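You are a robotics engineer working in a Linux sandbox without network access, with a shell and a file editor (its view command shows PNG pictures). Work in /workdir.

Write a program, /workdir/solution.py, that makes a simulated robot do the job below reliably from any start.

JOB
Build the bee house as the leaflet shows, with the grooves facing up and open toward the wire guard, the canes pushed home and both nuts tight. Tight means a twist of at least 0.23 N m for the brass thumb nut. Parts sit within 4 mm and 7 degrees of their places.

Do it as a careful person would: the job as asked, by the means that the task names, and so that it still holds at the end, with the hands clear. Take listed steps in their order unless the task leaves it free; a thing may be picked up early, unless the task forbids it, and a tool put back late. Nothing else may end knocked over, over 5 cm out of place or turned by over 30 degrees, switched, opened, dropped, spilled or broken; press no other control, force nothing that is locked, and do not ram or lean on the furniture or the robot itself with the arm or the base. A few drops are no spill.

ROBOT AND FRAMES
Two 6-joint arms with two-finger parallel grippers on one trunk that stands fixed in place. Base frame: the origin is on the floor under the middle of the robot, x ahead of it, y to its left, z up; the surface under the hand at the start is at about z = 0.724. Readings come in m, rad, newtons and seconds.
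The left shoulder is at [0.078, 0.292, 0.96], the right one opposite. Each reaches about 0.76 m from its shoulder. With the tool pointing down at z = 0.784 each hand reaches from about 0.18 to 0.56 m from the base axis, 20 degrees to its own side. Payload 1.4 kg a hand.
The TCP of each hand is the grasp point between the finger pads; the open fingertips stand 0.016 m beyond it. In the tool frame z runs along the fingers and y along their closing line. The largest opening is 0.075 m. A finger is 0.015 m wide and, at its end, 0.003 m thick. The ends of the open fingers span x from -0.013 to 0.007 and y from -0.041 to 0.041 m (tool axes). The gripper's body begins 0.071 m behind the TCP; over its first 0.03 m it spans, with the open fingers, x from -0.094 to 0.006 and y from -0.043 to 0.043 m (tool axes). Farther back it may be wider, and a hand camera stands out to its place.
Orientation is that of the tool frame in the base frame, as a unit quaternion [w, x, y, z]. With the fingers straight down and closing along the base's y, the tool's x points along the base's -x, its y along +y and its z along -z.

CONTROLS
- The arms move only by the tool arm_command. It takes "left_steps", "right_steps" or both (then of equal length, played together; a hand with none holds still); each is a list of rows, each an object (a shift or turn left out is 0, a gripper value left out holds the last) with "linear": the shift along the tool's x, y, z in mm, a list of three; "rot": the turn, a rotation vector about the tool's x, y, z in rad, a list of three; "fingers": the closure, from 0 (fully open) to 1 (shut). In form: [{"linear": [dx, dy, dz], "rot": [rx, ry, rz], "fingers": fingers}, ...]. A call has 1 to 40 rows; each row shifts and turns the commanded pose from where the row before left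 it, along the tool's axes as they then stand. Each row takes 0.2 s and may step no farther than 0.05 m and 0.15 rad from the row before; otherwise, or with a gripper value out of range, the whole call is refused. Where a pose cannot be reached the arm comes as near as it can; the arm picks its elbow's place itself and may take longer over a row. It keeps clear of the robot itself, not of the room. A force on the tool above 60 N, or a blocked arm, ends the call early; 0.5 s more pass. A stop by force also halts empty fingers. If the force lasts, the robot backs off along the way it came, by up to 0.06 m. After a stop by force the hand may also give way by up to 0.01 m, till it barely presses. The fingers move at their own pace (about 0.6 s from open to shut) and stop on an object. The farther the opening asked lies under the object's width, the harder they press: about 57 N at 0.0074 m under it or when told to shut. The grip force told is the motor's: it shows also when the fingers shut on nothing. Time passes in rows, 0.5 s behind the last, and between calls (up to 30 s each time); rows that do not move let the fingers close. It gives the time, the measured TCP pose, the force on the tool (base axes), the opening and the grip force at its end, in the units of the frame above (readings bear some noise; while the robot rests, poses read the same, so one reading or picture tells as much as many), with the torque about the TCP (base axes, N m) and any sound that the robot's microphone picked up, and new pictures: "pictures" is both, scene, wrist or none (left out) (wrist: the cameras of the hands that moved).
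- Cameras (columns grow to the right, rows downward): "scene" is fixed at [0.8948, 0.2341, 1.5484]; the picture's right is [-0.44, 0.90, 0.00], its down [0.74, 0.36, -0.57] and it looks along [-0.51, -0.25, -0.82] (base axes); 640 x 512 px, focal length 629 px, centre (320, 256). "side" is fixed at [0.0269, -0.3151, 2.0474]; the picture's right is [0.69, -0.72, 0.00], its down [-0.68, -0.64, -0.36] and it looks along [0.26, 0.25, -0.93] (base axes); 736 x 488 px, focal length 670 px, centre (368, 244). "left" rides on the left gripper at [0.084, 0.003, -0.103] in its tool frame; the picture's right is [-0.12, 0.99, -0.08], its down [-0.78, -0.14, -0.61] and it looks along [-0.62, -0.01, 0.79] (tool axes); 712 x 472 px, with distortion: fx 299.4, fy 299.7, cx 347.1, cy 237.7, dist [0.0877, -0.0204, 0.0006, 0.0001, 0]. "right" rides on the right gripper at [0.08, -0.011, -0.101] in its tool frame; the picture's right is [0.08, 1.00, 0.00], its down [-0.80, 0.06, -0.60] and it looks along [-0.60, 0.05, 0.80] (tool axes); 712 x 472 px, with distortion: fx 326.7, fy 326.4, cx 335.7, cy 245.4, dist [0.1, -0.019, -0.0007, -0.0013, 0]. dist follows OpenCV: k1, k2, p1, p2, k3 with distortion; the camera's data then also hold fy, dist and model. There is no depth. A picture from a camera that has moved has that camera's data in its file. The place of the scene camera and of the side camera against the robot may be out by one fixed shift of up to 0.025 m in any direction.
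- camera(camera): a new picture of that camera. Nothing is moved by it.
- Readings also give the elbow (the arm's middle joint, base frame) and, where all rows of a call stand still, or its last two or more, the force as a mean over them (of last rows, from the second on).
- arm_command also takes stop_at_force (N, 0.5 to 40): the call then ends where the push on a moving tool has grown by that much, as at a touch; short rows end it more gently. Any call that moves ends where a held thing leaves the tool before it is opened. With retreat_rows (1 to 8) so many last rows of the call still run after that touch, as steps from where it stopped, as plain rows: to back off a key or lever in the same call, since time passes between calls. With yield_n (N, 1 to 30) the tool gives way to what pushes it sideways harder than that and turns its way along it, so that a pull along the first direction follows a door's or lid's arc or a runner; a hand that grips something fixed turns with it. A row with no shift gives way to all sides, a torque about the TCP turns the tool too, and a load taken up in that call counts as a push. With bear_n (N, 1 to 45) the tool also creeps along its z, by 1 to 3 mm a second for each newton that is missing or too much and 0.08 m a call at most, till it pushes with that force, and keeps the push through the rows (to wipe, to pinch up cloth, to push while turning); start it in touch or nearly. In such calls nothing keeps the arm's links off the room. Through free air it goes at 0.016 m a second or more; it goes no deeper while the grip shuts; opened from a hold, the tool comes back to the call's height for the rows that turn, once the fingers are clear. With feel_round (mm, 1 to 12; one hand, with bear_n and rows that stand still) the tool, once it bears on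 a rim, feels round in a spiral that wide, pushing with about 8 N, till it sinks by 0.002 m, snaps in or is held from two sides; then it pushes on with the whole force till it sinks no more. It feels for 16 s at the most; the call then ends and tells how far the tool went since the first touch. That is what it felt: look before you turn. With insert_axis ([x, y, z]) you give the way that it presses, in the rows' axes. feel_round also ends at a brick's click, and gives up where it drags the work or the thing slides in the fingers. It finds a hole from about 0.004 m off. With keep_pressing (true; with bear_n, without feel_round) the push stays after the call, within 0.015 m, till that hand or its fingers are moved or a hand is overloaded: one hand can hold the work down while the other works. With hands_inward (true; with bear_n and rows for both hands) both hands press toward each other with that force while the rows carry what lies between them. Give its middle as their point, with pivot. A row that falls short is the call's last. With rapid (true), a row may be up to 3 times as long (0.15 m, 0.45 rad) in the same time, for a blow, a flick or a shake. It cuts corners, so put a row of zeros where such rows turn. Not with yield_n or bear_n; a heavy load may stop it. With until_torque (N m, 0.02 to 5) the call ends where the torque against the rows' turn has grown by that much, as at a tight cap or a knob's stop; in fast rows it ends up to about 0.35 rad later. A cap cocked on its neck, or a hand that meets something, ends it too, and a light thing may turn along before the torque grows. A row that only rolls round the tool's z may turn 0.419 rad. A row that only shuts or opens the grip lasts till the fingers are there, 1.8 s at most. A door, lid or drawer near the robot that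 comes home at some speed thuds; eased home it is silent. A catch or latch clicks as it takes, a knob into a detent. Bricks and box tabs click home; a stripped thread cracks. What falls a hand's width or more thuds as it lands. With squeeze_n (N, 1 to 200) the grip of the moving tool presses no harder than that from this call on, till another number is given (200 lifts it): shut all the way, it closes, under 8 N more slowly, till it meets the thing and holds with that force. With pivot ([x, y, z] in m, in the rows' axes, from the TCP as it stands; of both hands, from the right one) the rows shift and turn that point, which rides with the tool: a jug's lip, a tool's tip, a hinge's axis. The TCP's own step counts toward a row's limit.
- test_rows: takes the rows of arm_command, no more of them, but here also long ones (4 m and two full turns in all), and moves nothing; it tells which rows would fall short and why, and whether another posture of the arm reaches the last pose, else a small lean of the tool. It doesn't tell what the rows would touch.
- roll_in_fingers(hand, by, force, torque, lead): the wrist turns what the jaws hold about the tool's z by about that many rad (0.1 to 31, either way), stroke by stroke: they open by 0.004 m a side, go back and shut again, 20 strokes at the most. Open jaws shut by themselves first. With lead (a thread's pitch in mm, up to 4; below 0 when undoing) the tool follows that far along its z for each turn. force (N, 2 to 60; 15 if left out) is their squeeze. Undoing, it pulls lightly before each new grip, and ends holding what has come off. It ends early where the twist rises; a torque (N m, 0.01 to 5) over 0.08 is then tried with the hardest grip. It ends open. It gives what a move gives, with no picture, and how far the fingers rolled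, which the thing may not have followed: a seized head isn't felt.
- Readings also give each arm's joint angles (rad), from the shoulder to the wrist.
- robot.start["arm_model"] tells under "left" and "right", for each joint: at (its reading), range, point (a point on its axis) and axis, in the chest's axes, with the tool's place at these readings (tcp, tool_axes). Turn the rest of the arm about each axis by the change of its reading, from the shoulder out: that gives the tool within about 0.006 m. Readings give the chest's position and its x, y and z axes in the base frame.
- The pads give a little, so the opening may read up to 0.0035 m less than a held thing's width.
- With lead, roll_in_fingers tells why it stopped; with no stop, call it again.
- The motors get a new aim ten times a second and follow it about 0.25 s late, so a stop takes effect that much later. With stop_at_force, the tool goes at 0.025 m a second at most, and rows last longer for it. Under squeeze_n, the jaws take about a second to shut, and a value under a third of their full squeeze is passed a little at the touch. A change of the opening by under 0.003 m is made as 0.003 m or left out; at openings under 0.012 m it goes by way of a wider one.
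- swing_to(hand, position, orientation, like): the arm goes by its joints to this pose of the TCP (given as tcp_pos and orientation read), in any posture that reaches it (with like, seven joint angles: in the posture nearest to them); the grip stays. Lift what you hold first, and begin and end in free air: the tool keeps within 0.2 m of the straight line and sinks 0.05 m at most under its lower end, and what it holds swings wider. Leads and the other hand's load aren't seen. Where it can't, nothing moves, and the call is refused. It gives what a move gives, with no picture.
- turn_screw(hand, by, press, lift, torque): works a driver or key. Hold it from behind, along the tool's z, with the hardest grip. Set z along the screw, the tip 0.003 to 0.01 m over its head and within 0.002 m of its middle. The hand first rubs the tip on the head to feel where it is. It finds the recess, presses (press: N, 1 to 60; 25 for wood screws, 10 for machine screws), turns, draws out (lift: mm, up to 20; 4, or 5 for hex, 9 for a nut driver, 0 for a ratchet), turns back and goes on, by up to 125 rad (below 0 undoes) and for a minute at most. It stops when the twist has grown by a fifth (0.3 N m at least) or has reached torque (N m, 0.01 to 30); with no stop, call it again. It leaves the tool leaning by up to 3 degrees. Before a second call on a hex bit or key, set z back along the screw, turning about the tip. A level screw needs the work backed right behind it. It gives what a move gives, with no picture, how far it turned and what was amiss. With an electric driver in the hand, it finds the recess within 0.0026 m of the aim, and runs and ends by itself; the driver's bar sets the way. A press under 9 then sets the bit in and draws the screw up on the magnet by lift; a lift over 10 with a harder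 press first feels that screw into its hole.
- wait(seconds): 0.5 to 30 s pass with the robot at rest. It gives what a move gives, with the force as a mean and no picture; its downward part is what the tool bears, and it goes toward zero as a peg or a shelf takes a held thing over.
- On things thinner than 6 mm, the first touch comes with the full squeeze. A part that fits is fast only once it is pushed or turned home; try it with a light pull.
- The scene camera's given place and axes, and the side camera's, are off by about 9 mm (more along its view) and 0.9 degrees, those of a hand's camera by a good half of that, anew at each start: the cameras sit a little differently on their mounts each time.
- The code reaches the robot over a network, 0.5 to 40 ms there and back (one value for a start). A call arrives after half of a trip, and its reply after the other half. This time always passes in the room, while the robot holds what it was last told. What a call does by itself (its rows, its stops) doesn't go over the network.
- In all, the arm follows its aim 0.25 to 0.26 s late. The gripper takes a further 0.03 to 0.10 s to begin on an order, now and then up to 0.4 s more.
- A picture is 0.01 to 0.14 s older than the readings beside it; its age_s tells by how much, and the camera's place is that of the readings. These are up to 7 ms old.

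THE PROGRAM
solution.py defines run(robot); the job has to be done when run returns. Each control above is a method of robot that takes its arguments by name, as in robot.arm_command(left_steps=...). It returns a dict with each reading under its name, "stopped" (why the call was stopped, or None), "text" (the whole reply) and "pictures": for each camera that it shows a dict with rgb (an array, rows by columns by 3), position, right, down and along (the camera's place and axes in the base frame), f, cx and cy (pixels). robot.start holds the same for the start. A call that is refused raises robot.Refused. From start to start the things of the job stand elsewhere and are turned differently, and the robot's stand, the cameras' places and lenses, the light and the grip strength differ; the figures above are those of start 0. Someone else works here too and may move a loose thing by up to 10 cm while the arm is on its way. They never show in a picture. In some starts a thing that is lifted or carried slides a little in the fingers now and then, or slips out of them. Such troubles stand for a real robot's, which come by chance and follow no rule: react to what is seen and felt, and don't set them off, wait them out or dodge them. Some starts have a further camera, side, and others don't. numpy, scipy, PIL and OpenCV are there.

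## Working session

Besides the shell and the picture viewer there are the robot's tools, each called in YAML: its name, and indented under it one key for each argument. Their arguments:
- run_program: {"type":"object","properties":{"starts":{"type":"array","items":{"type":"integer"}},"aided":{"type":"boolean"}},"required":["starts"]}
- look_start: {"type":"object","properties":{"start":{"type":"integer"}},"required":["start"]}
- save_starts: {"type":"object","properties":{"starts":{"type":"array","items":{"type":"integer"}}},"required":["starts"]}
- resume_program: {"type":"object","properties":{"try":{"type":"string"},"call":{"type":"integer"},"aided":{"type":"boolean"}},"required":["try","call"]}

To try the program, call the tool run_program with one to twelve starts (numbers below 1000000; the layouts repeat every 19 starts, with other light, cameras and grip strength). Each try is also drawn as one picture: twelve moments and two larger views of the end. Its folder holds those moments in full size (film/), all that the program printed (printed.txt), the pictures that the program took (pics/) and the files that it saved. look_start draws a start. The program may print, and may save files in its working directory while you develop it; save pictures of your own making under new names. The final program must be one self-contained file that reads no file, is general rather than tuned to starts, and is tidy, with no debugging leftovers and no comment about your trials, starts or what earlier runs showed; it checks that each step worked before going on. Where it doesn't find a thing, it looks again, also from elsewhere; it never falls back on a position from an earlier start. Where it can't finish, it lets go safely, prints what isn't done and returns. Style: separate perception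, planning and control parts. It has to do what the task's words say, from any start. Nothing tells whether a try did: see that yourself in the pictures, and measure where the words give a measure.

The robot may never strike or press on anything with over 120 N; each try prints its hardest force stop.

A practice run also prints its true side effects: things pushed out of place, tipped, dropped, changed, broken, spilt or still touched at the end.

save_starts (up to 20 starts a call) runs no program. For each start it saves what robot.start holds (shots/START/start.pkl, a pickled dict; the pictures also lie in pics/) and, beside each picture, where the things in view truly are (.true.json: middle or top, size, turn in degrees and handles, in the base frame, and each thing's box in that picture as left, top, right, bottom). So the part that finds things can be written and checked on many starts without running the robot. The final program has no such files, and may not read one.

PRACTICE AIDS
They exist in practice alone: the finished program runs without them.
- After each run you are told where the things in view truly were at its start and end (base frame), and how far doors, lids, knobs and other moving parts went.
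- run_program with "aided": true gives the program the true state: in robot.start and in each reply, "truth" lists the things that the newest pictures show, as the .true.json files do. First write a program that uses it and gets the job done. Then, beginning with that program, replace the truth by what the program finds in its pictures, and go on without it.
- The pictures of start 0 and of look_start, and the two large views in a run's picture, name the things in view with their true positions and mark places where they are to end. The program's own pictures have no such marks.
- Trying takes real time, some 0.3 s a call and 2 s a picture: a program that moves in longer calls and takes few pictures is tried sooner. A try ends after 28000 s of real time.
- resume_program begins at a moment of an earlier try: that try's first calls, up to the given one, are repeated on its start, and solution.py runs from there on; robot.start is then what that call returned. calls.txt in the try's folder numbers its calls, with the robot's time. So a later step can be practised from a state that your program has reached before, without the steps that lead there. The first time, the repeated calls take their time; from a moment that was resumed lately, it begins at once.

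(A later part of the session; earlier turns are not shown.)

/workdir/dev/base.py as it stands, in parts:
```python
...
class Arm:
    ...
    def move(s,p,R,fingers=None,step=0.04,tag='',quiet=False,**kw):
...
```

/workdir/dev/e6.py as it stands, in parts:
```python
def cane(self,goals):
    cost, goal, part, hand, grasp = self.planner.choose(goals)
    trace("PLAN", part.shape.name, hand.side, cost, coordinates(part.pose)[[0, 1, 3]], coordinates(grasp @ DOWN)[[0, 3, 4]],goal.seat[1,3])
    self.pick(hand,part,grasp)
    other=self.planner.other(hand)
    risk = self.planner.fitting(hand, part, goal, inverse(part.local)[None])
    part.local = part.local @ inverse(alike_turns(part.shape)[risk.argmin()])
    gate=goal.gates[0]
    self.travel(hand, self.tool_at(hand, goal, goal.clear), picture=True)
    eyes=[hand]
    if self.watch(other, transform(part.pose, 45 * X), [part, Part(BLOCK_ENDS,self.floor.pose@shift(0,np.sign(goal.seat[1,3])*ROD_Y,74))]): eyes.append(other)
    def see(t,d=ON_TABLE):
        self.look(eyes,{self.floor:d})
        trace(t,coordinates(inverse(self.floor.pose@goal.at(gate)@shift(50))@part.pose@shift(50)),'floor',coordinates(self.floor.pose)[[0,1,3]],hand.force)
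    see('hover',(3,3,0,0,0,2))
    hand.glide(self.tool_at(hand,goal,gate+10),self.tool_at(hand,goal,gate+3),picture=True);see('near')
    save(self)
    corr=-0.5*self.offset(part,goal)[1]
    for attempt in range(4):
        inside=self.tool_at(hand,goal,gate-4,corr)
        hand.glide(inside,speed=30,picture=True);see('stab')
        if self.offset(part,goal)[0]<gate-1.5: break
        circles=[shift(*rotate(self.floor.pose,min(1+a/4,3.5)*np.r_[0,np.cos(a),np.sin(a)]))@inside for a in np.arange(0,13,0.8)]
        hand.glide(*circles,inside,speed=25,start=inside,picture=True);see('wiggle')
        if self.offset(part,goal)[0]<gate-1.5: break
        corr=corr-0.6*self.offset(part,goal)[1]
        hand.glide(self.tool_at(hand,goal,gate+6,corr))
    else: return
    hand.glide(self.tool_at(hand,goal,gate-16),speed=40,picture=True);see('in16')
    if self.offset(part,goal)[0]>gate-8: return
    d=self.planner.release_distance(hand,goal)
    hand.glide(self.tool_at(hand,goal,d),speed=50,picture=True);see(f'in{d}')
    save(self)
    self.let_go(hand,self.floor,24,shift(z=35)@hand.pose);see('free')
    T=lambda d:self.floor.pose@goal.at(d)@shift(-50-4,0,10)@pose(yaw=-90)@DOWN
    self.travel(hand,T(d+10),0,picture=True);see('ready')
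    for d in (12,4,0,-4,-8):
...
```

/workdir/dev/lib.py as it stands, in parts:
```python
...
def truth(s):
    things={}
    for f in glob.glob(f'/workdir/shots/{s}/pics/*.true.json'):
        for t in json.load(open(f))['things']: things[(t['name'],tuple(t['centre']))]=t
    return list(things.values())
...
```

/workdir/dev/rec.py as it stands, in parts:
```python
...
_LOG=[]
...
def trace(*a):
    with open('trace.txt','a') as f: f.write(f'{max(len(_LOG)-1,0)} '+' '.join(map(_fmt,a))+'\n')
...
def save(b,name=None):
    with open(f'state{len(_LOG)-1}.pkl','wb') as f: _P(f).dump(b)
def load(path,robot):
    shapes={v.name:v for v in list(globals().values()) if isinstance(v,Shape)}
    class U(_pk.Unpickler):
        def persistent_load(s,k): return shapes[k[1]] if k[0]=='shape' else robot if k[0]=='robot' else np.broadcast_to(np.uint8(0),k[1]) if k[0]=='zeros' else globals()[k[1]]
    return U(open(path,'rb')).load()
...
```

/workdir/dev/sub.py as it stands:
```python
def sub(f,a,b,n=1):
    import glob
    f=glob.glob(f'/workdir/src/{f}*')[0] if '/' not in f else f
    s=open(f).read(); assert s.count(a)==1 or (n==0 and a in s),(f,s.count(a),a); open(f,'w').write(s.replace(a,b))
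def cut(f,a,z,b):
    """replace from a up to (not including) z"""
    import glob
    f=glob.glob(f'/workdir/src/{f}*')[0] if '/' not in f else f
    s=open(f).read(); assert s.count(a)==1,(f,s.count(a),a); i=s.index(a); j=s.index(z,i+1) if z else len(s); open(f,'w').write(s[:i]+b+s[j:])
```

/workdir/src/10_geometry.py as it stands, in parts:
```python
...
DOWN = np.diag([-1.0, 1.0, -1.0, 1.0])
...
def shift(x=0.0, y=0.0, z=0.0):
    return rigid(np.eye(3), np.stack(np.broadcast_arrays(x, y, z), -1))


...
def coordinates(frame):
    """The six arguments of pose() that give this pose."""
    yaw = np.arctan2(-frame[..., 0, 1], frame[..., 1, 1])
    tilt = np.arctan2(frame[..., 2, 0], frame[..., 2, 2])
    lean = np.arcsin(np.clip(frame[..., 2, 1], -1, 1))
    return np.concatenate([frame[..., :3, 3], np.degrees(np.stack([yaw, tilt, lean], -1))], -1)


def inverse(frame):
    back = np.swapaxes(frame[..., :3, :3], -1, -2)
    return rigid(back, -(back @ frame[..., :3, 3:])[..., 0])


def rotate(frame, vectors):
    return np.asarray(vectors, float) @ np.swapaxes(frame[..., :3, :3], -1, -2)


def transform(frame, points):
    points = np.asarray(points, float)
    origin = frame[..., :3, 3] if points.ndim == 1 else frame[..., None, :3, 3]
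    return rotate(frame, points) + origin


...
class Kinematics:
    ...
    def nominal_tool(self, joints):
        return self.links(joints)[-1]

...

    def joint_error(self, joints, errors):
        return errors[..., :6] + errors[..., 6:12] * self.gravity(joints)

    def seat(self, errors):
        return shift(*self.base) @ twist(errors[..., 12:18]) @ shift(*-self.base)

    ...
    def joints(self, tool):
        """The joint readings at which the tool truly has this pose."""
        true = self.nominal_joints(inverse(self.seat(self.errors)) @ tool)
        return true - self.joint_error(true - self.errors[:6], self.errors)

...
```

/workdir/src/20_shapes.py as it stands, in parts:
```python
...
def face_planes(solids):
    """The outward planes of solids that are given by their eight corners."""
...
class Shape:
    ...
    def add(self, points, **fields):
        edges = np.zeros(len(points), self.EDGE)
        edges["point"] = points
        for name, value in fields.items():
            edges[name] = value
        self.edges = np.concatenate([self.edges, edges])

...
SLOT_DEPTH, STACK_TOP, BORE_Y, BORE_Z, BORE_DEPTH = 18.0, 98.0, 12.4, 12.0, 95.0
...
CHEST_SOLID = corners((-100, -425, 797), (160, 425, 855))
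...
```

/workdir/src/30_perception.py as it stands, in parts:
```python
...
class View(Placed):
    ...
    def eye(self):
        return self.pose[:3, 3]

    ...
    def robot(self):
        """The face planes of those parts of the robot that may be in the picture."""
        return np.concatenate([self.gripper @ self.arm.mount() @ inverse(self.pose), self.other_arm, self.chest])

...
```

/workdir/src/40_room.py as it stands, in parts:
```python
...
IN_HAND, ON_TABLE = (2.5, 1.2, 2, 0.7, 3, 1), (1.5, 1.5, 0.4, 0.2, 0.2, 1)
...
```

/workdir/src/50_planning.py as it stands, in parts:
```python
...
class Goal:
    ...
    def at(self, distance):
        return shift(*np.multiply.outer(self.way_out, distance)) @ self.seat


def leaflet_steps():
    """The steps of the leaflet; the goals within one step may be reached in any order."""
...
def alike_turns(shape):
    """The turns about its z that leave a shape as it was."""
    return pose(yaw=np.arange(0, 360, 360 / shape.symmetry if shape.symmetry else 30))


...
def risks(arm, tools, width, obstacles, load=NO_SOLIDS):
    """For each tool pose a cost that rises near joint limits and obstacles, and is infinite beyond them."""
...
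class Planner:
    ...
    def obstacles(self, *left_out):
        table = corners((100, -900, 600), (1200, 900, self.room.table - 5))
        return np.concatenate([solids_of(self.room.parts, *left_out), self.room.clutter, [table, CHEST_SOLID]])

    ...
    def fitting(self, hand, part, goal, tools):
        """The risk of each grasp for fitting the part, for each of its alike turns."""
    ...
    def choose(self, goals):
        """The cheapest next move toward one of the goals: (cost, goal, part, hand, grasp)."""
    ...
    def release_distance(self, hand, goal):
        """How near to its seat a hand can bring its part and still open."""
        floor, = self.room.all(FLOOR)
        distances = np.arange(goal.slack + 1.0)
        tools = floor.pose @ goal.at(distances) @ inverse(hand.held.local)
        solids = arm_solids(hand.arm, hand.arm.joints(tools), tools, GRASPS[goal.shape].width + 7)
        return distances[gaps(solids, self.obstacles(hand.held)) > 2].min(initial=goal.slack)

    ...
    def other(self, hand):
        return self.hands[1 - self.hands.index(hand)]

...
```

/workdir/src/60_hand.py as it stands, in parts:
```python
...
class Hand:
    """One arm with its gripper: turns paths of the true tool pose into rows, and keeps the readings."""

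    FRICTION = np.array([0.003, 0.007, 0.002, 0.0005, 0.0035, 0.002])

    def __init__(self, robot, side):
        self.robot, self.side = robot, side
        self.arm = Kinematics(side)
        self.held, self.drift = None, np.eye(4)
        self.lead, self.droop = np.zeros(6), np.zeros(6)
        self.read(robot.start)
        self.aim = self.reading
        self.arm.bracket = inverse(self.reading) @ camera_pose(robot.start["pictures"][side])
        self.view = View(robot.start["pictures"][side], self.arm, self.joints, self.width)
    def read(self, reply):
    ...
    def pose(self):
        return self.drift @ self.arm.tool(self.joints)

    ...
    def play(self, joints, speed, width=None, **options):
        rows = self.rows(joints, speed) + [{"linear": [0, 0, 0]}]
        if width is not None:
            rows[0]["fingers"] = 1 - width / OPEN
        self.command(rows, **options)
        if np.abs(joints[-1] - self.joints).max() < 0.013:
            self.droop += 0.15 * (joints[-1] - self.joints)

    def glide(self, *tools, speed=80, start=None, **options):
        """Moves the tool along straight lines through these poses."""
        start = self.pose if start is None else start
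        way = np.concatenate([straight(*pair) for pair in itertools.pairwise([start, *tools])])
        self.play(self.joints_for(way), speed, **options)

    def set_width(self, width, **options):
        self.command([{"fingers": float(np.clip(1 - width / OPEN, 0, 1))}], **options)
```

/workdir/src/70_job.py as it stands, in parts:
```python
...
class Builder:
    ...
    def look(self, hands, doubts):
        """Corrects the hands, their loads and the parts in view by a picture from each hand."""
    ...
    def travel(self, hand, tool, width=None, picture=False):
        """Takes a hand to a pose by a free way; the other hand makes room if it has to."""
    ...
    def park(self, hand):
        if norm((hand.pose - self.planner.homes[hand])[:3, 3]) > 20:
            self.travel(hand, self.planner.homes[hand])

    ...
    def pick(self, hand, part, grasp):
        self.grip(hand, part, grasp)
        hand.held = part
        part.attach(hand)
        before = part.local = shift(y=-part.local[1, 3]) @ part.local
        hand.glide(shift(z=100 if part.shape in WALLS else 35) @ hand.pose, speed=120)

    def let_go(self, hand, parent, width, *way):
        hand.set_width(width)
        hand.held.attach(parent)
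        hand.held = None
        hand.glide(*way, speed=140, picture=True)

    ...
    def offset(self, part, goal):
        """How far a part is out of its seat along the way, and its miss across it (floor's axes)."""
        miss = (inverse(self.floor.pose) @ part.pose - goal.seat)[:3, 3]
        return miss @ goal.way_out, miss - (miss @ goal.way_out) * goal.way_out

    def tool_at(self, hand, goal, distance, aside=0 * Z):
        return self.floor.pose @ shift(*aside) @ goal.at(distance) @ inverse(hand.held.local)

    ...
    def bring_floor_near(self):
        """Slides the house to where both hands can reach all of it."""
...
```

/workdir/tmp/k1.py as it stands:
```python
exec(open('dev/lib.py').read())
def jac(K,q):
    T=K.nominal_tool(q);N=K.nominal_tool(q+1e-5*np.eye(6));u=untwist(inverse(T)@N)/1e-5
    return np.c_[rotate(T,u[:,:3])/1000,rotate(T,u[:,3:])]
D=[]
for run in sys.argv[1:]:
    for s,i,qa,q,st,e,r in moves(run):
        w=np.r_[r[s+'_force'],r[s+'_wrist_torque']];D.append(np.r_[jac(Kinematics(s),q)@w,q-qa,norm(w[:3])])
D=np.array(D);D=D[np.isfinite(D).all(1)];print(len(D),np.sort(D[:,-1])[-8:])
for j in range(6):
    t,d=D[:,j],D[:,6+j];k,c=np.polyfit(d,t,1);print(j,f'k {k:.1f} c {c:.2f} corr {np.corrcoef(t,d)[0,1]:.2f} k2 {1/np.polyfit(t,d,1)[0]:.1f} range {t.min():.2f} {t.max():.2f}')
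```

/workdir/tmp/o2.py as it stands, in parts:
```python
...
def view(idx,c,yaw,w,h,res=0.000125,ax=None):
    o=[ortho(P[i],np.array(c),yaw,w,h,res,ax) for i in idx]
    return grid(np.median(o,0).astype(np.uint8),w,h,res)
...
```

```bash
cd /workdir; cat > dev/e7.py <<'E'
def main(robot):
    b=load('/workdir/runs/020_start1/state138.pkl',robot)
    h=b.hands[1];z=b.room.table+16
    T=pose(330,-120,z,40,20)@DOWN
    b.travel(h,shift(z=30)@T,0)
    last=shift(z=30)@T
    for d in [(0,0,5),(0,0,-10),(0,0,-20),(0,0,-30),(12,0,-30),(-12,0,-30),(0,0,-30),(0,15,-30),(0,-15,-30),(0,0,-30),(0,0,-20),(0,0,-10),(0,0,10)]:
        h.glide(shift(*d)@T,start=last,speed=60);last=shift(*d)@T
        trace(d,coordinates(h.pose@DOWN)-coordinates(T@DOWN),h.force)
    h.glide(T)
    for kw in (dict(bear_n=20,keep_pressing=True,insert_axis=(-h.reading[2,:3]).tolist()),):
        try:
            r=robot.arm_command(right_steps=[{'linear':[0,0,0]}]*10,**kw);h.read(r);trace(r['text'][:900]);trace(coordinates(h.pose@DOWN)-coordinates(T@DOWN),h.force)
        except robot.Refused as e: trace('refused',e)
E
./mk e7
```

```text
1843 solution.py
```

resume_program:
  try: "020_start1"
  call: 138

```text
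start 1: the program ran to its end; ended at 414 s after 16 calls; force stops 0; side effects: none; picture: runs/023_start1/film.png
truly, at the start (base frame, m): bee house floor middle [0.513, -0.057, 0.777], turned -103.0 degrees; pale nest tray middle [0.431, 0.32, 0.722], turned -122.0 degrees; pale nest tray middle [0.394, 0.234, 0.722], turned 86.0 degrees; pale nest tray middle [0.297, -0.239, 0.722], turned 82.0 degrees; dark nest tray middle [0.291, -0.161, 0.722], turned 73.0 degrees; dark nest tray middle [0.265, -0.349, 0.722], turned 132.0 degrees; dark nest tray middle [0.367, 0.158, 0.722], turned 89.0 degrees; cane block middle [0.329, 0.079, 0.726], turned -79.0 degrees; cane block middle [0.337, -0.04, 0.726], turned -131.0 degrees; bamboo cane middle [0.634, 0.36, 0.726], turned -104.0 degrees; bamboo cane middle [0.629, 0.33, 0.726], turned -104.0 degrees; bamboo cane middle [0.618, 0.298, 0.726], turned -104.0 degrees; bamboo cane middle [0.611, 0.267, 0.726], turned -104.0 degrees; short wall middle [0.498, -0.172, 0.765], turned -14.0 degrees; long wall middle [0.491, -0.199, 0.765], turned -14.0 degrees; short wall middle [0.484, -0.226, 0.765], turned -14.0 degrees
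truly, at the end (base frame, m): bee house floor middle [0.513, -0.057, 0.777], turned -102.0 degrees; pale nest tray middle [0.523, -0.024, 0.748], turned -103.0 degrees; pale nest tray middle [0.523, -0.024, 0.764], turned -103.0 degrees; pale nest tray middle [0.523, -0.024, 0.78], turned -102.0 degrees; dark nest tray middle [0.508, -0.091, 0.748], turned -103.0 degrees; dark nest tray middle [0.508, -0.091, 0.78], turned -102.0 degrees; dark nest tray middle [0.508, -0.091, 0.764], turned -103.0 degrees; cane block middle [0.524, -0.024, 0.8], turned -103.0 degrees; cane block middle [0.508, -0.091, 0.8], turned -102.0 degrees; bamboo cane middle [0.634, 0.36, 0.726], turned -104.0 degrees; bamboo cane middle [0.629, 0.33, 0.726], turned -104.0 degrees; bamboo cane middle [0.618, 0.298, 0.726], turned -104.0 degrees; bamboo cane middle [0.611, 0.267, 0.726], turned -104.0 degrees; short wall middle [0.498, -0.172, 0.765], turned -14.0 degrees; long wall middle [0.491, -0.199, 0.765], turned -14.0 degrees; short wall middle [0.484, -0.226, 0.765], turned -14.0 degrees
real 16 in calls 16 calls 17
```

```bash
cd /workdir; ./tr; ./py tmp/k1.py 023_start1
```

```text
2 (0, 0, 5) [-1.7 0.52 5.2 0.20 -0.46 0.22] [0.20 0.00 1.1]
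3 (0, 0, -10) [-1.0 -0.10 -1.9 0.08 -0.23 0.17] [-4.2 -2.5 11.5]
4 (0, 0, -20) [-1.1 -0.19 -2.5 0.07 -0.37 0.10] [-6.0 -3.9 24.1]
5 (0, 0, -30) [-1.9 -0.49 -4.3 0.05 -0.81 0.25] [-9.1 -6.4 35.4]
6 (12, 0, -30) [0.93 -1.3 -3.1 -0.19 -2.7 1.9] [-8.5 -5.4 33.6]
7 (-12, 0, -30) [-2.9 1.0 -2.7 0.01 0.86 -1.3] [-6.2 -5.1 30.2]
8 (0, 0, -30) [-1.3 -0.98 -3.9 -0.37 -0.45 -0.05] [-8.7 -5.9 33.1]
9 (0, 15, -30) [-2.7 2.1 -3.9 -0.17 -2.7 -2.0] [-7.4 -6.4 34.6]
10 (0, -15, -30) [0.06 -3.0 -2.7 -0.16 1.3 2.9] [-8.4 -2.7 28.4]
11 (0, 0, -30) [-1.6 -0.00 -3.4 -0.01 -0.59 0.55] [-8.9 -6.3 33.2]
12 (0, 0, -20) [-0.98 0.10 -2.5 -0.00 -0.70 0.58] [-5.5 -3.6 20.5]
13 (0, 0, -10) [-0.31 -0.29 -1.6 -0.04 -0.42 0.37] [-2.0 -0.70 10.8]
14 (0, 0, 10) [2.2 0.23 11.3 -0.01 0.25 0.26] [-0.60 0.90 -0.60]
16 clock: 414.4
left_tcp_pos: [0.2356, 0.3379, 0.9881]
left_orientation: [0.015, -0.044, 0.999, 0.009]
left_force: [0.3, -0.2, 0.4]
left_mean force: [0.6, -0.23, 0.41]
left_wrist_torque: [0.02, 0.0, 0.02]
left_width: 0.052
left_grasp_force: 0.0
left_joint angles: [-0.178, -0.216, 0.0, 1.981, 1.346, 1.583, -0.091]
left_elbow: [0.024, 0.2932, 1.218]
right_tcp_pos: [0.328, -0.1247, 0.7295]
right_orientation: [0.153, -0.349, 0.922, 0.064]
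right_force: [-6.0, -2.8, 20.2]
right_mean force: [-5.07, -3.69, 18.75]
right_still pressing with: 20
right_wrist_torque: [-0.08, 0.06, 0.01]
right_width: 0.0
right_grasp_force: 41.8
right_joint angles: [0.567, 0.532, 0.0, 2.309, -0.028, 1.508, -0.145]
right_elbow: [0.19, -0.217, 1.1871]
right joints allow a turn about the tool's z of: [2.269, -1.92]
chest position: [-0.0004, -0.0001, 0.9599]
chest axes: [[1.0, 0.0, 0.0003], [0.0, 1.0, 0.0], [-0.0003, 0.0, 1.0
16 [-1.3 -1.6 -2.3 0.16 -0.52 0.01] [-6.0 -2.8 20.2]
16 [25.14 29.74 31.25 34.73 34.94 35.08 35.96 37.11]
0 k 35.9 c 0.17 corr 0.56 k2 113.1 range -0.32 0.70
1 k 64.6 c -1.37 corr 0.94 k2 73.6 range -7.97 0.19
2 k 34.9 c -0.27 corr 0.52 k2 130.4 range -1.25 0.37
3 k 10.6 c 0.13 corr 0.89 k2 13.4 range -0.10 1.72
4 k 12.2 c -0.01 corr 0.92 k2 14.5 range -0.71 0.29
5 k 7.0 c 0.05 corr 0.84 k2 9.9 range -0.09 0.27
```

```bash
cd /workdir; python3 - <<'E'
exec(open('dev/sub.py').read())
sub('10','''    def joint_error(self''','''    def torques(self, joints, force):
        """The torque at each joint (N m) that makes the fingertips push with a force."""
        tips = transform(self.nominal_tool(joints + np.r_[np.zeros((1, 6)), 1e-3 * np.eye(6)]), 12 * Z)
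        return (tips[1:] - tips[0]) @ force

    def joint_error(self''')
sub('60','''0.0035, 0.002])
''','''0.0035, 0.002])
    STIFFNESS = np.array([80.0, 80, 80, 10, 10, 10])
''')
sub('60','''    def set_width(''','''    def press(self, force):
        """Makes the fingertips, which touch something, push with a force until the hand's next move."""
        self.play(self.joints + np.outer([0, 1], self.arm.torques(self.joints, force) / self.STIFFNESS), 80)

    def set_width(''')
s=open('dev/e6.py').read()
a=s.index("    eyes=[hand]");b=s.index("    def see")
s=s[:a]+'''    eyes=[hand,other]
    H=self.floor.pose@pose(10,-46,STACK_TOP,75,35)@DOWN@shift(0,0,-16)
    if not getattr(self,'pinned',0):
        self.travel(other,shift(z=30)@H,0,picture=True);self.look([other],{})
        other.glide(shift(z=1)@H);trace('touch',other.force);other.press(-20*Z);trace('press',other.force,(other.pose-H)[:3,3]);self.pinned=1
'''+s[b:]
s=s.replace("[[0,1,3]],hand.force)\n    see('hover'","[[0,1,3]],hand.force,_LOG[-2][2].get('right_force'))\n    see('hover'")
a=s.index("    hand.glide(self.tool_at(hand,goal,gate-16)");b=s.index("def main")
s=s[:a]+'''    save(self)
    last=hand.pose
    for d in (16,26,36,46,56,66):
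        T=self.tool_at(hand,goal,gate-d);hand.glide(T,speed=40,picture=True,start=last);last=T;see(f'in{d}')
    save(self)
'''+s[b:]
open('dev/e6.py','w').write(s)
E
./mk e6
```

```text
1879 solution.py
```

resume_program:
  try: "020_start1"
  call: 138

```text
start 1: the program ran to its end; ended at 443 s after 33 calls; force stops 0; side effects: bee block is still touched; bee cane is still touched; picture: runs/024_start1/film.png
truly, at the start (base frame, m): bee house floor middle [0.513, -0.057, 0.777], turned -103.0 degrees; pale nest tray middle [0.431, 0.32, 0.722], turned -122.0 degrees; pale nest tray middle [0.394, 0.234, 0.722], turned 86.0 degrees; pale nest tray middle [0.297, -0.239, 0.722], turned 82.0 degrees; dark nest tray middle [0.291, -0.161, 0.722], turned 73.0 degrees; dark nest tray middle [0.265, -0.349, 0.722], turned 132.0 degrees; dark nest tray middle [0.367, 0.158, 0.722], turned 89.0 degrees; cane block middle [0.329, 0.079, 0.726], turned -79.0 degrees; cane block middle [0.337, -0.04, 0.726], turned -131.0 degrees; bamboo cane middle [0.634, 0.36, 0.726], turned -104.0 degrees; bamboo cane middle [0.629, 0.33, 0.726], turned -104.0 degrees; bamboo cane middle [0.618, 0.298, 0.726], turned -104.0 degrees; bamboo cane middle [0.611, 0.267, 0.726], turned -104.0 degrees; short wall middle [0.498, -0.172, 0.765], turned -14.0 degrees; long wall middle [0.491, -0.199, 0.765], turned -14.0 degrees; short wall middle [0.484, -0.226, 0.765], turned -14.0 degrees
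truly, at the end (base frame, m): bee house floor middle [0.513, -0.057, 0.777], turned -102.0 degrees; pale nest tray middle [0.523, -0.024, 0.748], turned -103.0 degrees; pale nest tray middle [0.523, -0.024, 0.764], turned -103.0 degrees; pale nest tray middle [0.523, -0.024, 0.78], turned -103.0 degrees; dark nest tray middle [0.509, -0.091, 0.748], turned -103.0 degrees; dark nest tray middle [0.509, -0.091, 0.78], turned -102.0 degrees; dark nest tray middle [0.508, -0.091, 0.764], turned -102.0 degrees; cane block middle [0.524, -0.024, 0.8], turned -102.0 degrees; cane block middle [0.508, -0.092, 0.8], turned -102.0 degrees; bamboo cane middle [0.493, -0.004, 0.8], turned -102.0 degrees; bamboo cane middle [0.629, 0.33, 0.726], turned -104.0 degrees; bamboo cane middle [0.618, 0.298, 0.726], turned -104.0 degrees; bamboo cane middle [0.611, 0.267, 0.726], turned -104.0 degrees; short wall middle [0.498, -0.172, 0.765], turned -14.0 degrees; long wall middle [0.491, -0.199, 0.765], turned -14.0 degrees; short wall middle [0.484, -0.226, 0.765], turned -14.0 degrees
real 156 in calls 148 calls 34
```

```bash
cd /workdir; ./tr | cut -c1-150
```

```text
0 PLAN cane left 2.34 [625.3 368.4 166.6] [41.5 180.0 30.0] 46.90
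1     look l [1.8 0.32 -0.31] *cane:0.82/84 roof:0.77/147 cane:0.70/86 cane:0.67/86 cane:0.74/68
2    at grip [1.9 0.25 -0.10]
3    width 10.20
7     look r [2.6 -0.64 -0.22] cack:0.84/128 shll:0.74/37 flor:0.80/78 cack:0.78/77 nuut:0.46/31
8 touch [-0.70 -1.0 1.3]
9 press [-0.30 -0.50 20.7] [-4.4 -3.3 -3.5]
10     look l [3.1 0.03 -0.26] r [6.4 2.5 4.8] *cane:0.67/97 *flor:0.88/311 roof:0.79/319 wird:0.74/143 loll:0.76/124
10 hover [-13.2 1.6 -0.54 -0.08 0.42 -0.50] floor [516.0 -51.8 -12.1] [-0.50 0.00 0.10] [-0.3, -0.5, 20.7]
12     look l [2.5 -0.52 0.11] r [6.4 2.5 4.7] *cane:0.70/89 *flor:0.89/328 roof:0.79/321 loll:0.77/127 shll:0.73/172
12 near [-4.4 0.55 -1.4 -0.08 -0.20 0.02] floor [516.0 -51.6 -12.0] [-1.0 0.50 0.10] [-2.1, -0.8, 20.6]
14     look l [2.4 -0.72 -0.26] r [6.5 2.6 4.6] *cane:0.68/86 *flor:0.90/327 roof:0.81/319 loll:0.80/128 shll:0.74/173
14 stab [0.01 0.98 -2.8 -0.12 -0.80 -0.27] floor [516.1 -51.6 -12.1] [-1.1 0.60 1.0] [-0.1, -0.8, 19.2]
16     look l [3.5 1.4 -0.08] r [6.4 2.6 4.6] *cane:0.70/79 *flor:0.89/320 roof:0.81/321 loll:0.79/128 shll:0.75/173
16 wiggle [0.78 3.1 -4.4 0.01 -0.95 -0.28] floor [516.0 -51.4 -12.1] [-0.80 0.30 -0.70] [-1.0, -1.1, 19.6]
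19     look l [2.4 -0.30 0.15] r [6.6 2.7 4.6] *cane:0.73/87 *flor:0.89/352 roof:0.82/319 loll:0.78/128 shll:0.77/172
19 stab [0.06 -1.9 0.90 -0.05 -0.54 -0.18] floor [516.1 -51.5 -12.0] [-1.2 0.90 0.40] [-0.8, -0.7, 20.7]
21     look l [3.4 1.2 0.13] r [6.5 2.8 4.6] *cane:0.70/81 *flor:0.89/352 roof:0.82/322 loll:0.76/129 shll:0.75/173
21 wiggle [2.2 -0.75 1.5 0.23 -0.43 -0.89] floor [516.2 -51.3 -12.1] [0.30 0.30 0.40] [-0.6, -0.5, 19.4]
23     look l [2.3 -0.43 -0.00] r [6.4 2.8 4.7] *cane:0.64/74 *flor:0.89/356 roof:0.82/320 loll:0.81/131 shll:0.75/175
23 in16 [15.2 -0.65 0.25 -0.15 0.43 -0.14] floor [516.1 -51.4 -12.1] [-1.3 0.50 0.10] [-1.1, 0.0, 18.9]
25     look l [2.3 -0.55 -0.06] r [6.4 2.7 4.7] *cane:0.64/65 *flor:0.90/358 roof:0.81/320 loll:0.79/132 shll:0.75/177
25 in26 [26.5 -0.36 0.48 -0.26 0.07 -0.49] floor [516.0 -51.4 -12.0] [-1.2 0.70 0.20] [-0.5, 0.2, 19.3]
27     look l [2.4 -0.36 0.03] r [6.4 2.7 4.7] *cane:0.63/56 *flor:0.90/366 roof:0.78/326 loll:0.83/125 shll:0.76/178
27 in36 [36.2 -0.19 0.44 0.07 -0.01 -0.24] floor [516.0 -51.4 -12.0] [-0.10 0.00 -0.90] [-0.6, -0.7, 19.7]
29     look l [2.4 -0.49 0.33] r [6.5 2.8 4.6] *cane:0.58/50 *flor:0.89/371 roof:0.80/322 cack:0.86/198 shll:0.75/179
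29 in46 [45.2 -0.45 -0.04 0.24 -0.02 -0.01] floor [516.0 -51.3 -12.0] [0.10 0.30 0.40] [-1.1, -0.7, 18.7]
31     look l [2.1 -0.37 0.09] r [6.5 3.0 4.6] *cane:0.60/42 *flor:0.90/377 roof:0.81/320 cack:0.86/209 shll:0.75/180
31 in56 [55.3 0.01 -0.48 0.18 -0.18 -0.49] floor [516.1 -51.2 -12.1] [-0.70 1.1 0.20] [-0.8, -0.8, 19.4]
33     look l [2.3 0.04 0.28] r [6.6 2.9 4.6] *cane:0.65/35 *flor:0.90/382 roof:0.82/302 cack:0.86/216 shll:0.76/180
33 in66 [66.0 0.69 0.28 -0.01 0.05 -0.00] floor [515.9 -51.0 -12.1] [-0.70 0.90 0.30] [-0.9, 0.1, 19.7]
```

```bash
cd /workdir; cat > dev/e6.py <<'E'
def cane(self,goals):
    cost, goal, part, hand, grasp = self.planner.choose(goals)
    trace("PLAN", part.shape.name, hand.side, cost, coordinates(part.pose)[[0, 1, 3]], coordinates(grasp @ DOWN)[[0, 3, 4]],goal.seat[1,3])
    self.pick(hand,part,grasp)
    other=self.planner.other(hand)
    risk = self.planner.fitting(hand, part, goal, inverse(part.local)[None])
    part.local = part.local @ inverse(alike_turns(part.shape)[risk.argmin()])
    gate=goal.gates[0]
    self.travel(hand, self.tool_at(hand, goal, goal.clear), picture=True)
    eyes=[hand]
    def tip(): return coordinates(inverse(self.floor.pose@goal.at(gate)@shift(50))@part.pose@shift(50))
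    def see(t,d=ON_TABLE):
        a=tip()[:3];self.look(eyes,{self.floor:d})
        trace(t,a,tip(),'floor',coordinates(self.floor.pose)[[0,1,3]])
    see('hover',(3,3,0,0,0,2))
    for attempt in range(5):
        depths=np.arange(-2,14.1,0.5)
        sway=np.outer(np.interp(depths,(5,14),(2.5,0))*np.sin(depths*np.pi),Y)+np.outer(np.interp(depths,(4,10),(2.5,0)),Z)
        hand.glide(self.tool_at(hand,goal,gate+3,sway[0]))
        hand.glide(*[self.tool_at(hand,goal,gate-d,s) for d,s in zip(depths,sway)],speed=14,picture=True);see('zigzag')
        if self.offset(part,goal)[0]<gate-8: break
        hand.glide(shift(*rotate(self.floor.pose,-8*X))@hand.pose,self.tool_at(hand,goal,gate+12))
    else: return
    d=self.planner.release_distance(hand,goal)+4
    hand.glide(self.tool_at(hand,goal,d),speed=50);trace('in',d,tip())
    self.let_go(hand,self.floor,24,shift(z=35)@hand.pose);see('free')
    T=lambda d:self.floor.pose@goal.at(d)@shift(-50-3.5,0,-4)@pose(tilt=15)@pose(yaw=-90,tilt=20)@DOWN@shift(z=-16)
    trace('risk',risks(hand.arm,np.array([T(d+10),T(0)]),0,self.planner.obstacles(part)))
    self.travel(hand,T(d+14),0,picture=True);see('ready')
    for d in (0,-4,-8) if len(goals)==4 else (-6,):
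        hand.glide(T(d),speed=40,picture=True);part.local=goal.at(max(d,0));self.look(eyes,{self.floor:(4,2,0,0,0,2),part:(6,.5,.5,0,0,0)})
        trace('push',d,part.local[:3,3],'floor',coordinates(self.floor.pose)[[0,1,3]],hand.force,transform(inverse(self.floor.pose)@hand.pose,16*Z))
    hand.glide(T(20),picture=True);see('done');goals.remove(goal);save(self)
def main(robot):
    b=load('/workdir/runs/020_start1/state138.pkl',robot)
    for h in b.hands: h.view.chest=face_planes(CHEST_SOLID[None])
    b.planner.WORK_PLACE=np.array([430.,0,0]);b.bring_floor_near();b.park(b.hands[1]);save(b)
    for k in range(2): cane(b,b.steps[4])
E
./mk e6
```

```text
1877 solution.py
```

resume_program:
  try: "020_start1"
  call: 138

```text
start 1: the program ran to its end; ended at 486 s after 35 calls; force stops 0; side effects: none; picture: runs/025_start1/film.png
truly, at the start (base frame, m): bee house floor middle [0.513, -0.057, 0.777], turned -103.0 degrees; pale nest tray middle [0.431, 0.32, 0.722], turned -122.0 degrees; pale nest tray middle [0.394, 0.234, 0.722], turned 86.0 degrees; pale nest tray middle [0.297, -0.239, 0.722], turned 82.0 degrees; dark nest tray middle [0.291, -0.161, 0.722], turned 73.0 degrees; dark nest tray middle [0.265, -0.349, 0.722], turned 132.0 degrees; dark nest tray middle [0.367, 0.158, 0.722], turned 89.0 degrees; cane block middle [0.329, 0.079, 0.726], turned -79.0 degrees; cane block middle [0.337, -0.04, 0.726], turned -131.0 degrees; bamboo cane middle [0.634, 0.36, 0.726], turned -104.0 degrees; bamboo cane middle [0.629, 0.33, 0.726], turned -104.0 degrees; bamboo cane middle [0.618, 0.298, 0.726], turned -104.0 degrees; bamboo cane middle [0.611, 0.267, 0.726], turned -104.0 degrees; short wall middle [0.498,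 -0.172, 0.765], turned -14.0 degrees; long wall middle [0.491, -0.199, 0.765], turned -14.0 degrees; short wall middle [0.484, -0.226, 0.765], turned -14.0 degrees
truly, at the end (base frame, m): bee house floor middle [0.428, -0.026, 0.777], turned -91.0 degrees; pale nest tray middle [0.432, 0.007, 0.748], turned -91.0 degrees; pale nest tray middle [0.431, 0.007, 0.764], turned -91.0 degrees; pale nest tray middle [0.431, 0.007, 0.78], turned -91.0 degrees; dark nest tray middle [0.431, -0.061, 0.748], turned -91.0 degrees; dark nest tray middle [0.431, -0.061, 0.78], turned -89.0 degrees; dark nest tray middle [0.43, -0.061, 0.764], turned -91.0 degrees; cane block middle [0.432, 0.008, 0.8], turned -90.0 degrees; cane block middle [0.431, -0.061, 0.8], turned -90.0 degrees; bamboo cane middle [0.426, 0.021, 0.799], turned -89.0 degrees; bamboo cane middle [0.629, 0.33, 0.726], turned -104.0 degrees; bamboo cane middle [0.618, 0.298, 0.726], turned -104.0 degrees; bamboo cane middle [0.426, -0.004, 0.799], turned -90.0 degrees; short wall middle [0.498, -0.172, 0.765], turned -14.0 degrees; long wall middle [0.491, -0.199, 0.765], turned -14.0 degrees; short wall middle [0.484, -0.226, 0.765], turned -14.0 degrees
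real 180 in calls 174 calls 36
```

```bash
cd /workdir; ./tr | cut -c1-150
```

```text
0 floor path 2.19 [516.0 -51.6 -12.0 504.6 -38.9 -14.1 504.6 -38.9 -14.1 421.0 -15.1 2.3] 2.29
0 stroke right [-39.1 -34.5 76.9 -0.00 20.0 0.00] 36
1     look r [0.56 1.2 -0.16] *flor:0.91/273 cack:0.85/130 shll:0.69/108 cack:0.76/94 roof:0.72/211
2    at grip [0.51 0.71 -1.1]
3    width 44.30
4    dragged [3.7 0.80 -1.4] [431.8 -19.0 718.8 0.91 1.3 -0.03]
6     look r [-0.99 2.4 0.52] *flor:0.88/274 cack:0.84/134 cack:0.85/114 loll:0.67/131 roof:0.79/225
6    floor [429.6 -19.6 717.1 -0.43 -0.03 -0.06]
7 PLAN cane left 3.22 [625.3 368.4 166.6] [40.1 180.0 20.0] 46.90
8     look l [1.3 2.1 -0.39] *cane:0.80/85 roof:0.82/169 cane:0.76/86 cane:0.68/86 cane:0.72/57
9    at grip [0.19 0.03 -0.01]
10    width 10.30
12     look l [1.4 2.6 -0.49] *cane:0.76/46 *flor:0.85/190 wird:0.76/141 roof:0.85/152 loll:0.71/95
12 hover [-17.3 1.9 -1.5] [-14.9 5.0 -2.4 0.02 -0.18 0.68] floor [429.9 -20.1 -0.43]
14     look l [0.42 0.90 -0.35] *cane:0.69/42 *flor:0.88/249 roof:0.83/188 wird:0.72/144 loll:0.73/104
14 zigzag [13.2 1.7 -1.6] [11.4 0.20 0.55 -0.21 0.38 -0.22] floor [429.6 -20.2 -0.25]
15 in 30.00 [63.2 0.06 -1.2 -0.05 -0.33 -0.08]
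17     look l [0.17 0.99 -0.43] *flor:0.89/312 roof:0.86/252 cack:0.83/103 cack:0.81/91 loll:0.79/122
17 free [62.8 0.60 -2.4] [63.1 0.22 -2.5 0.15 -0.93 0.02] floor [429.4 -20.1 -0.28]
17 risk [0.01 1.2]
18     look l [1.7 1.1 -0.37] *flor:0.87/198 cack:0.89/112 cack:0.90/123 cane:0.64/43 loll:0.75/95
18 ready [63.1 0.22 -2.5] [63.3 -0.05 -2.0 0.11 -0.87 0.01] floor [430.0 -19.8 -0.18]
19     look l [0.99 0.12 -0.24] *flor:0.92/212 *cane:0.25/2 cack:0.84/122 cack:0.87/67 shll:0.82/70
19 push 0 [-5.0 47.0 85.9] floor [430.0 -19.8 -0.02] [-1.5 0.90 0.10] [-58.8 46.3 80.7]
20     look l [1.1 -0.00 -0.40] *flor:0.92/223 *cane:0.00/0 cack:0.83/118 cack:0.86/63 shll:0.83/70
20 push -4 [-5.0 46.9 86.0] floor [430.2 -19.7 -0.03] [-1.1 0.30 0.40] [-57.0 47.6 80.5]
21     look l [-0.05 -0.64 -0.40] *flor:0.92/226 *cane:0.00/0 cack:0.82/113 cack:0.87/61 shll:0.85/70
21 push -8 [-5.0 46.9 86.0] floor [430.1 -19.9 0.17] [-1.3 0.00 0.80] [-56.7 48.4 79.2]
22     look l [2.4 1.3 -0.54] *flor:0.91/199 cack:0.88/130 cack:0.89/94 shll:0.83/68 loll:0.79/66
22 done [95.0 -0.00 -0.00] [95.1 -0.07 0.03 -0.28 0.28 0.00] floor [430.4 -19.8 0.03]
22 PLAN cane left 4.19 [607.1 274.2 166.1] [40.1 180.0 20.0] 22.10
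23     look l [1.4 0.70 -0.28] *cane:0.75/86 roof:0.82/311 cane:0.77/86 cane:0.78/71
24    at grip [1.7 -0.47 0.11]
25    width 10.40
27     look l [1.5 1.9 -0.06] *cane:0.60/46 *flor:0.86/211 roof:0.84/196 wird:0.74/136 wack:0.75/116
27 hover [-15.8 1.4 -0.50] [-13.0 2.8 -0.52 -0.01 0.30 0.31] floor [429.7 -20.2 -0.22]
29     look l [0.31 0.81 -0.22] *cane:0.59/41 *flor:0.88/255 roof:0.83/220 wird:0.70/145 wack:0.78/115
29 zigzag [13.3 1.5 -0.65] [11.7 0.11 -1.1 0.05 -0.28 0.14] floor [429.6 -20.3 -0.26]
30 in 28.00 [66.4 -1.1 -0.80 -0.12 -0.19 -0.19]
32     look l [0.65 1.1 -0.51] *flor:0.91/313 roof:0.84/288 cack:0.81/83 cack:0.81/75 wird:0.71/158
32 free [66.5 -1.0 -0.70] [66.5 -1.0 -0.70 -0.12 -0.19 -0.19] floor [429.7 -20.2 -0.35]
32 risk [0.01 1.1]
33     look l [2.8 1.3 -0.29] *flor:0.86/137 cack:0.84/90 cack:0.90/128 cane:0.58/41 loll:0.75/102
33 ready [66.5 -1.0 -0.70] [66.5 -1.0 -0.75 -0.26 -0.31 -0.19] floor [430.3 -20.1 -0.28]
34     look l [0.87 -0.61 -0.18] *flor:0.86/142 *cane:0.00/0 cack:0.83/124 cack:0.90/86 shll:0.86/73
34 push -6 [-5.0 22.1 86.0] floor [430.0 -20.2 -0.03] [-1.3 0.80 0.70] [-56.8 21.7 80.2]
35     look l [2.9 1.3 -0.54] *flor:0.90/136 cack:0.84/117 cack:0.88/113 loll:0.77/87 shll:0.83/70
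35 done [95.0 0.00 0.00] [94.9 0.11 0.04 0.14 0.10 -0.00] floor [430.3 -20.1 -0.09]
```

```bash
cd /workdir; ./py - <<'E'
exec(open('dev/lib.py').read())
seen=set()
for t in truth(0):
    if t['name'] not in seen: seen.add(t['name']);print({k:v for k,v in t.items() if k not in('box',)})
E
cat > dev/e7.py <<'E'
def main(robot):
    self=b=load('/workdir/runs/025_start1/state35.pkl',robot)
    hand,other=b.hands
    H=self.floor.pose@pose(0,-46,STACK_TOP,90,40)@DOWN@shift(0,0,-16)
    self.travel(other,shift(z=30)@H,0,picture=True);self.look([other],{})
    other.glide(shift(z=1)@H);trace('touch',other.force);other.press(-35*Z);trace('press',other.force,(other.pose-H)[:3,3])
    goal=leaflet_steps()[4][3]
    T=lambda d:self.floor.pose@goal.at(d)@shift(-50-3.5,0,-4)@pose(tilt=15)@pose(yaw=-90,tilt=30)@DOWN@shift(z=-16)
    hand.glide(T(14),picture=True);self.look([hand],{});hand.glide(T(-2));q=hand.joints.copy();last=q
    for f in (2,4,7,10):
        new=q+hand.arm.torques(q,f*X)/hand.STIFFNESS;hand.play(np.array([last,new]),60,picture=f in(2,10));last=new
        if hand.picture: self.look([hand],{})
        trace('push',f,hand.force,transform(inverse(self.floor.pose)@hand.pose,16*Z))
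    hand.play(np.array([last,q]),60);hand.glide(T(25),picture=True)
E
./mk e7
```

```text
{'name': 'bee house floor', 'centre': [0.5, -0.059, 0.787], 'size': [0.166, 0.149, 0.126], 'yaw': -98.0, 'tilt': 0, 'foot_top_z': [0.724, 0.85]}
{'name': 'pale nest tray', 'centre': [0.316, 0.156, 0.732], 'size': [0.045, 0.1, 0.016], 'yaw': 76.0, 'tilt': 0, 'foot_top_z': [0.724, 0.74]}
{'name': 'dark nest tray', 'centre': [0.363, 0.223, 0.732], 'size': [0.045, 0.1, 0.016], 'yaw': 82.0, 'tilt': 0, 'foot_top_z': [0.724, 0.74]}
{'name': 'cane block', 'centre': [0.321, -0.112, 0.736], 'size': [0.045, 0.1, 0.024], 'yaw': 90.0, 'tilt': 0, 'foot_top_z': [0.724, 0.748]}
{'name': 'bamboo cane', 'centre': [0.534, 0.351, 0.736], 'size': [0.012, 0.012, 0.1], 'yaw': -93.0, 'tilt': 90, 'foot_top_z': [0.729, 0.743]}
{'name': 'short wall', 'centre': [0.496, -0.196, 0.775], 'size': [0.1, 0.008, 0.09], 'yaw': -3.0, 'tilt': 0, 'foot_top_z': [0.73, 0.82]}
{'name': 'long wall', 'centre': [0.491, -0.28, 0.775], 'size': [0.146, 0.008, 0.09], 'yaw': -3.0, 'tilt': 0, 'foot_top_z': [0.73, 0.82]}
1853 solution.py
```

resume_program:
  try: "025_start1"
  call: 173

```text
start 1: the program ran to its end; ended at 529 s after 13 calls; force stops 0; side effects: bee block is still touched; picture: runs/026_start1/film.png
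truly, at the start (base frame, m): bee house floor middle [0.513, -0.057, 0.777], turned -103.0 degrees; pale nest tray middle [0.431, 0.32, 0.722], turned -122.0 degrees; pale nest tray middle [0.394, 0.234, 0.722], turned 86.0 degrees; pale nest tray middle [0.297, -0.239, 0.722], turned 82.0 degrees; dark nest tray middle [0.291, -0.161, 0.722], turned 73.0 degrees; dark nest tray middle [0.265, -0.349, 0.722], turned 132.0 degrees; dark nest tray middle [0.367, 0.158, 0.722], turned 89.0 degrees; cane block middle [0.329, 0.079, 0.726], turned -79.0 degrees; cane block middle [0.337, -0.04, 0.726], turned -131.0 degrees; bamboo cane middle [0.634, 0.36, 0.726], turned -104.0 degrees; bamboo cane middle [0.629, 0.33, 0.726], turned -104.0 degrees; bamboo cane middle [0.618, 0.298, 0.726], turned -104.0 degrees; bamboo cane middle [0.611, 0.267, 0.726], turned -104.0 degrees; short wall middle [0.498, -0.172, 0.765], turned -14.0 degrees; long wall middle [0.491, -0.199, 0.765], turned -14.0 degrees; short wall middle [0.484, -0.226, 0.765], turned -14.0 degrees
truly, at the end (base frame, m): bee house floor middle [0.436, -0.026, 0.777], turned -96.0 degrees; pale nest tray middle [0.443, 0.008, 0.748], turned -96.0 degrees; pale nest tray middle [0.443, 0.008, 0.764], turned -96.0 degrees; pale nest tray middle [0.443, 0.008, 0.78], turned -96.0 degrees; dark nest tray middle [0.436, -0.06, 0.748], turned -96.0 degrees; dark nest tray middle [0.437, -0.06, 0.78], turned -96.0 degrees; dark nest tray middle [0.436, -0.06, 0.764], turned -96.0 degrees; cane block middle [0.444, 0.008, 0.8], turned -97.0 degrees; cane block middle [0.436, -0.061, 0.8], turned -96.0 degrees; bamboo cane middle [0.44, 0.021, 0.799], turned -97.0 degrees; bamboo cane middle [0.629, 0.33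, 0.726], turned -104.0 degrees; bamboo cane middle [0.618, 0.298, 0.726], turned -104.0 degrees; bamboo cane middle [0.436, -0.003, 0.799], turned -98.0 degrees; short wall middle [0.498, -0.172, 0.765], turned -14.0 degrees; long wall middle [0.491, -0.199, 0.765], turned -14.0 degrees; short wall middle [0.484, -0.226, 0.765], turned -14.0 degrees
real 142 in calls 141 calls 14
```

```bash
cd /workdir; tail -2 runs/025_start1/calls.txt | cut -c1-200; ./tr | cut -c1-150
```

```text
172 484.2 s arm_command
173 486.0 s arm_command
2     look r [1.2 0.61 0.66] cack:0.86/128 roof:0.72/206 flor:0.74/79 cack:0.74/86 daay:0.54/12
3 touch [-4.0 -1.8 3.1]
4 press [1.2 0.30 33.2] [-7.8 -5.3 -9.4]
6     look l [3.0 1.4 -0.07] flor:0.86/171 cack:0.90/130 cack:0.83/78 cane:0.50/24 loll:0.78/57
8     look l [0.11 -1.3 -0.40] flor:0.90/190 cack:0.90/115 cack:0.85/75 shll:0.79/50 loll:0.66/49
8 push 2 [-2.7 0.10 0.20] [-57.2 46.5 82.5]
9 push 4 [-2.4 -0.30 -0.80] [-56.1 47.3 82.5]
10 push 7 [-5.0 -0.10 -0.60] [-54.9 48.0 82.9]
11     look l [-4.4 -7.5 -2.8] flor:0.25/212 cack:0.40/108 cack:0.71/51 shll:0.60/53 loll:0.63/50
11 push 10 [-6.8 1.4 -1.0] [-45.6 46.1 84.2]
```

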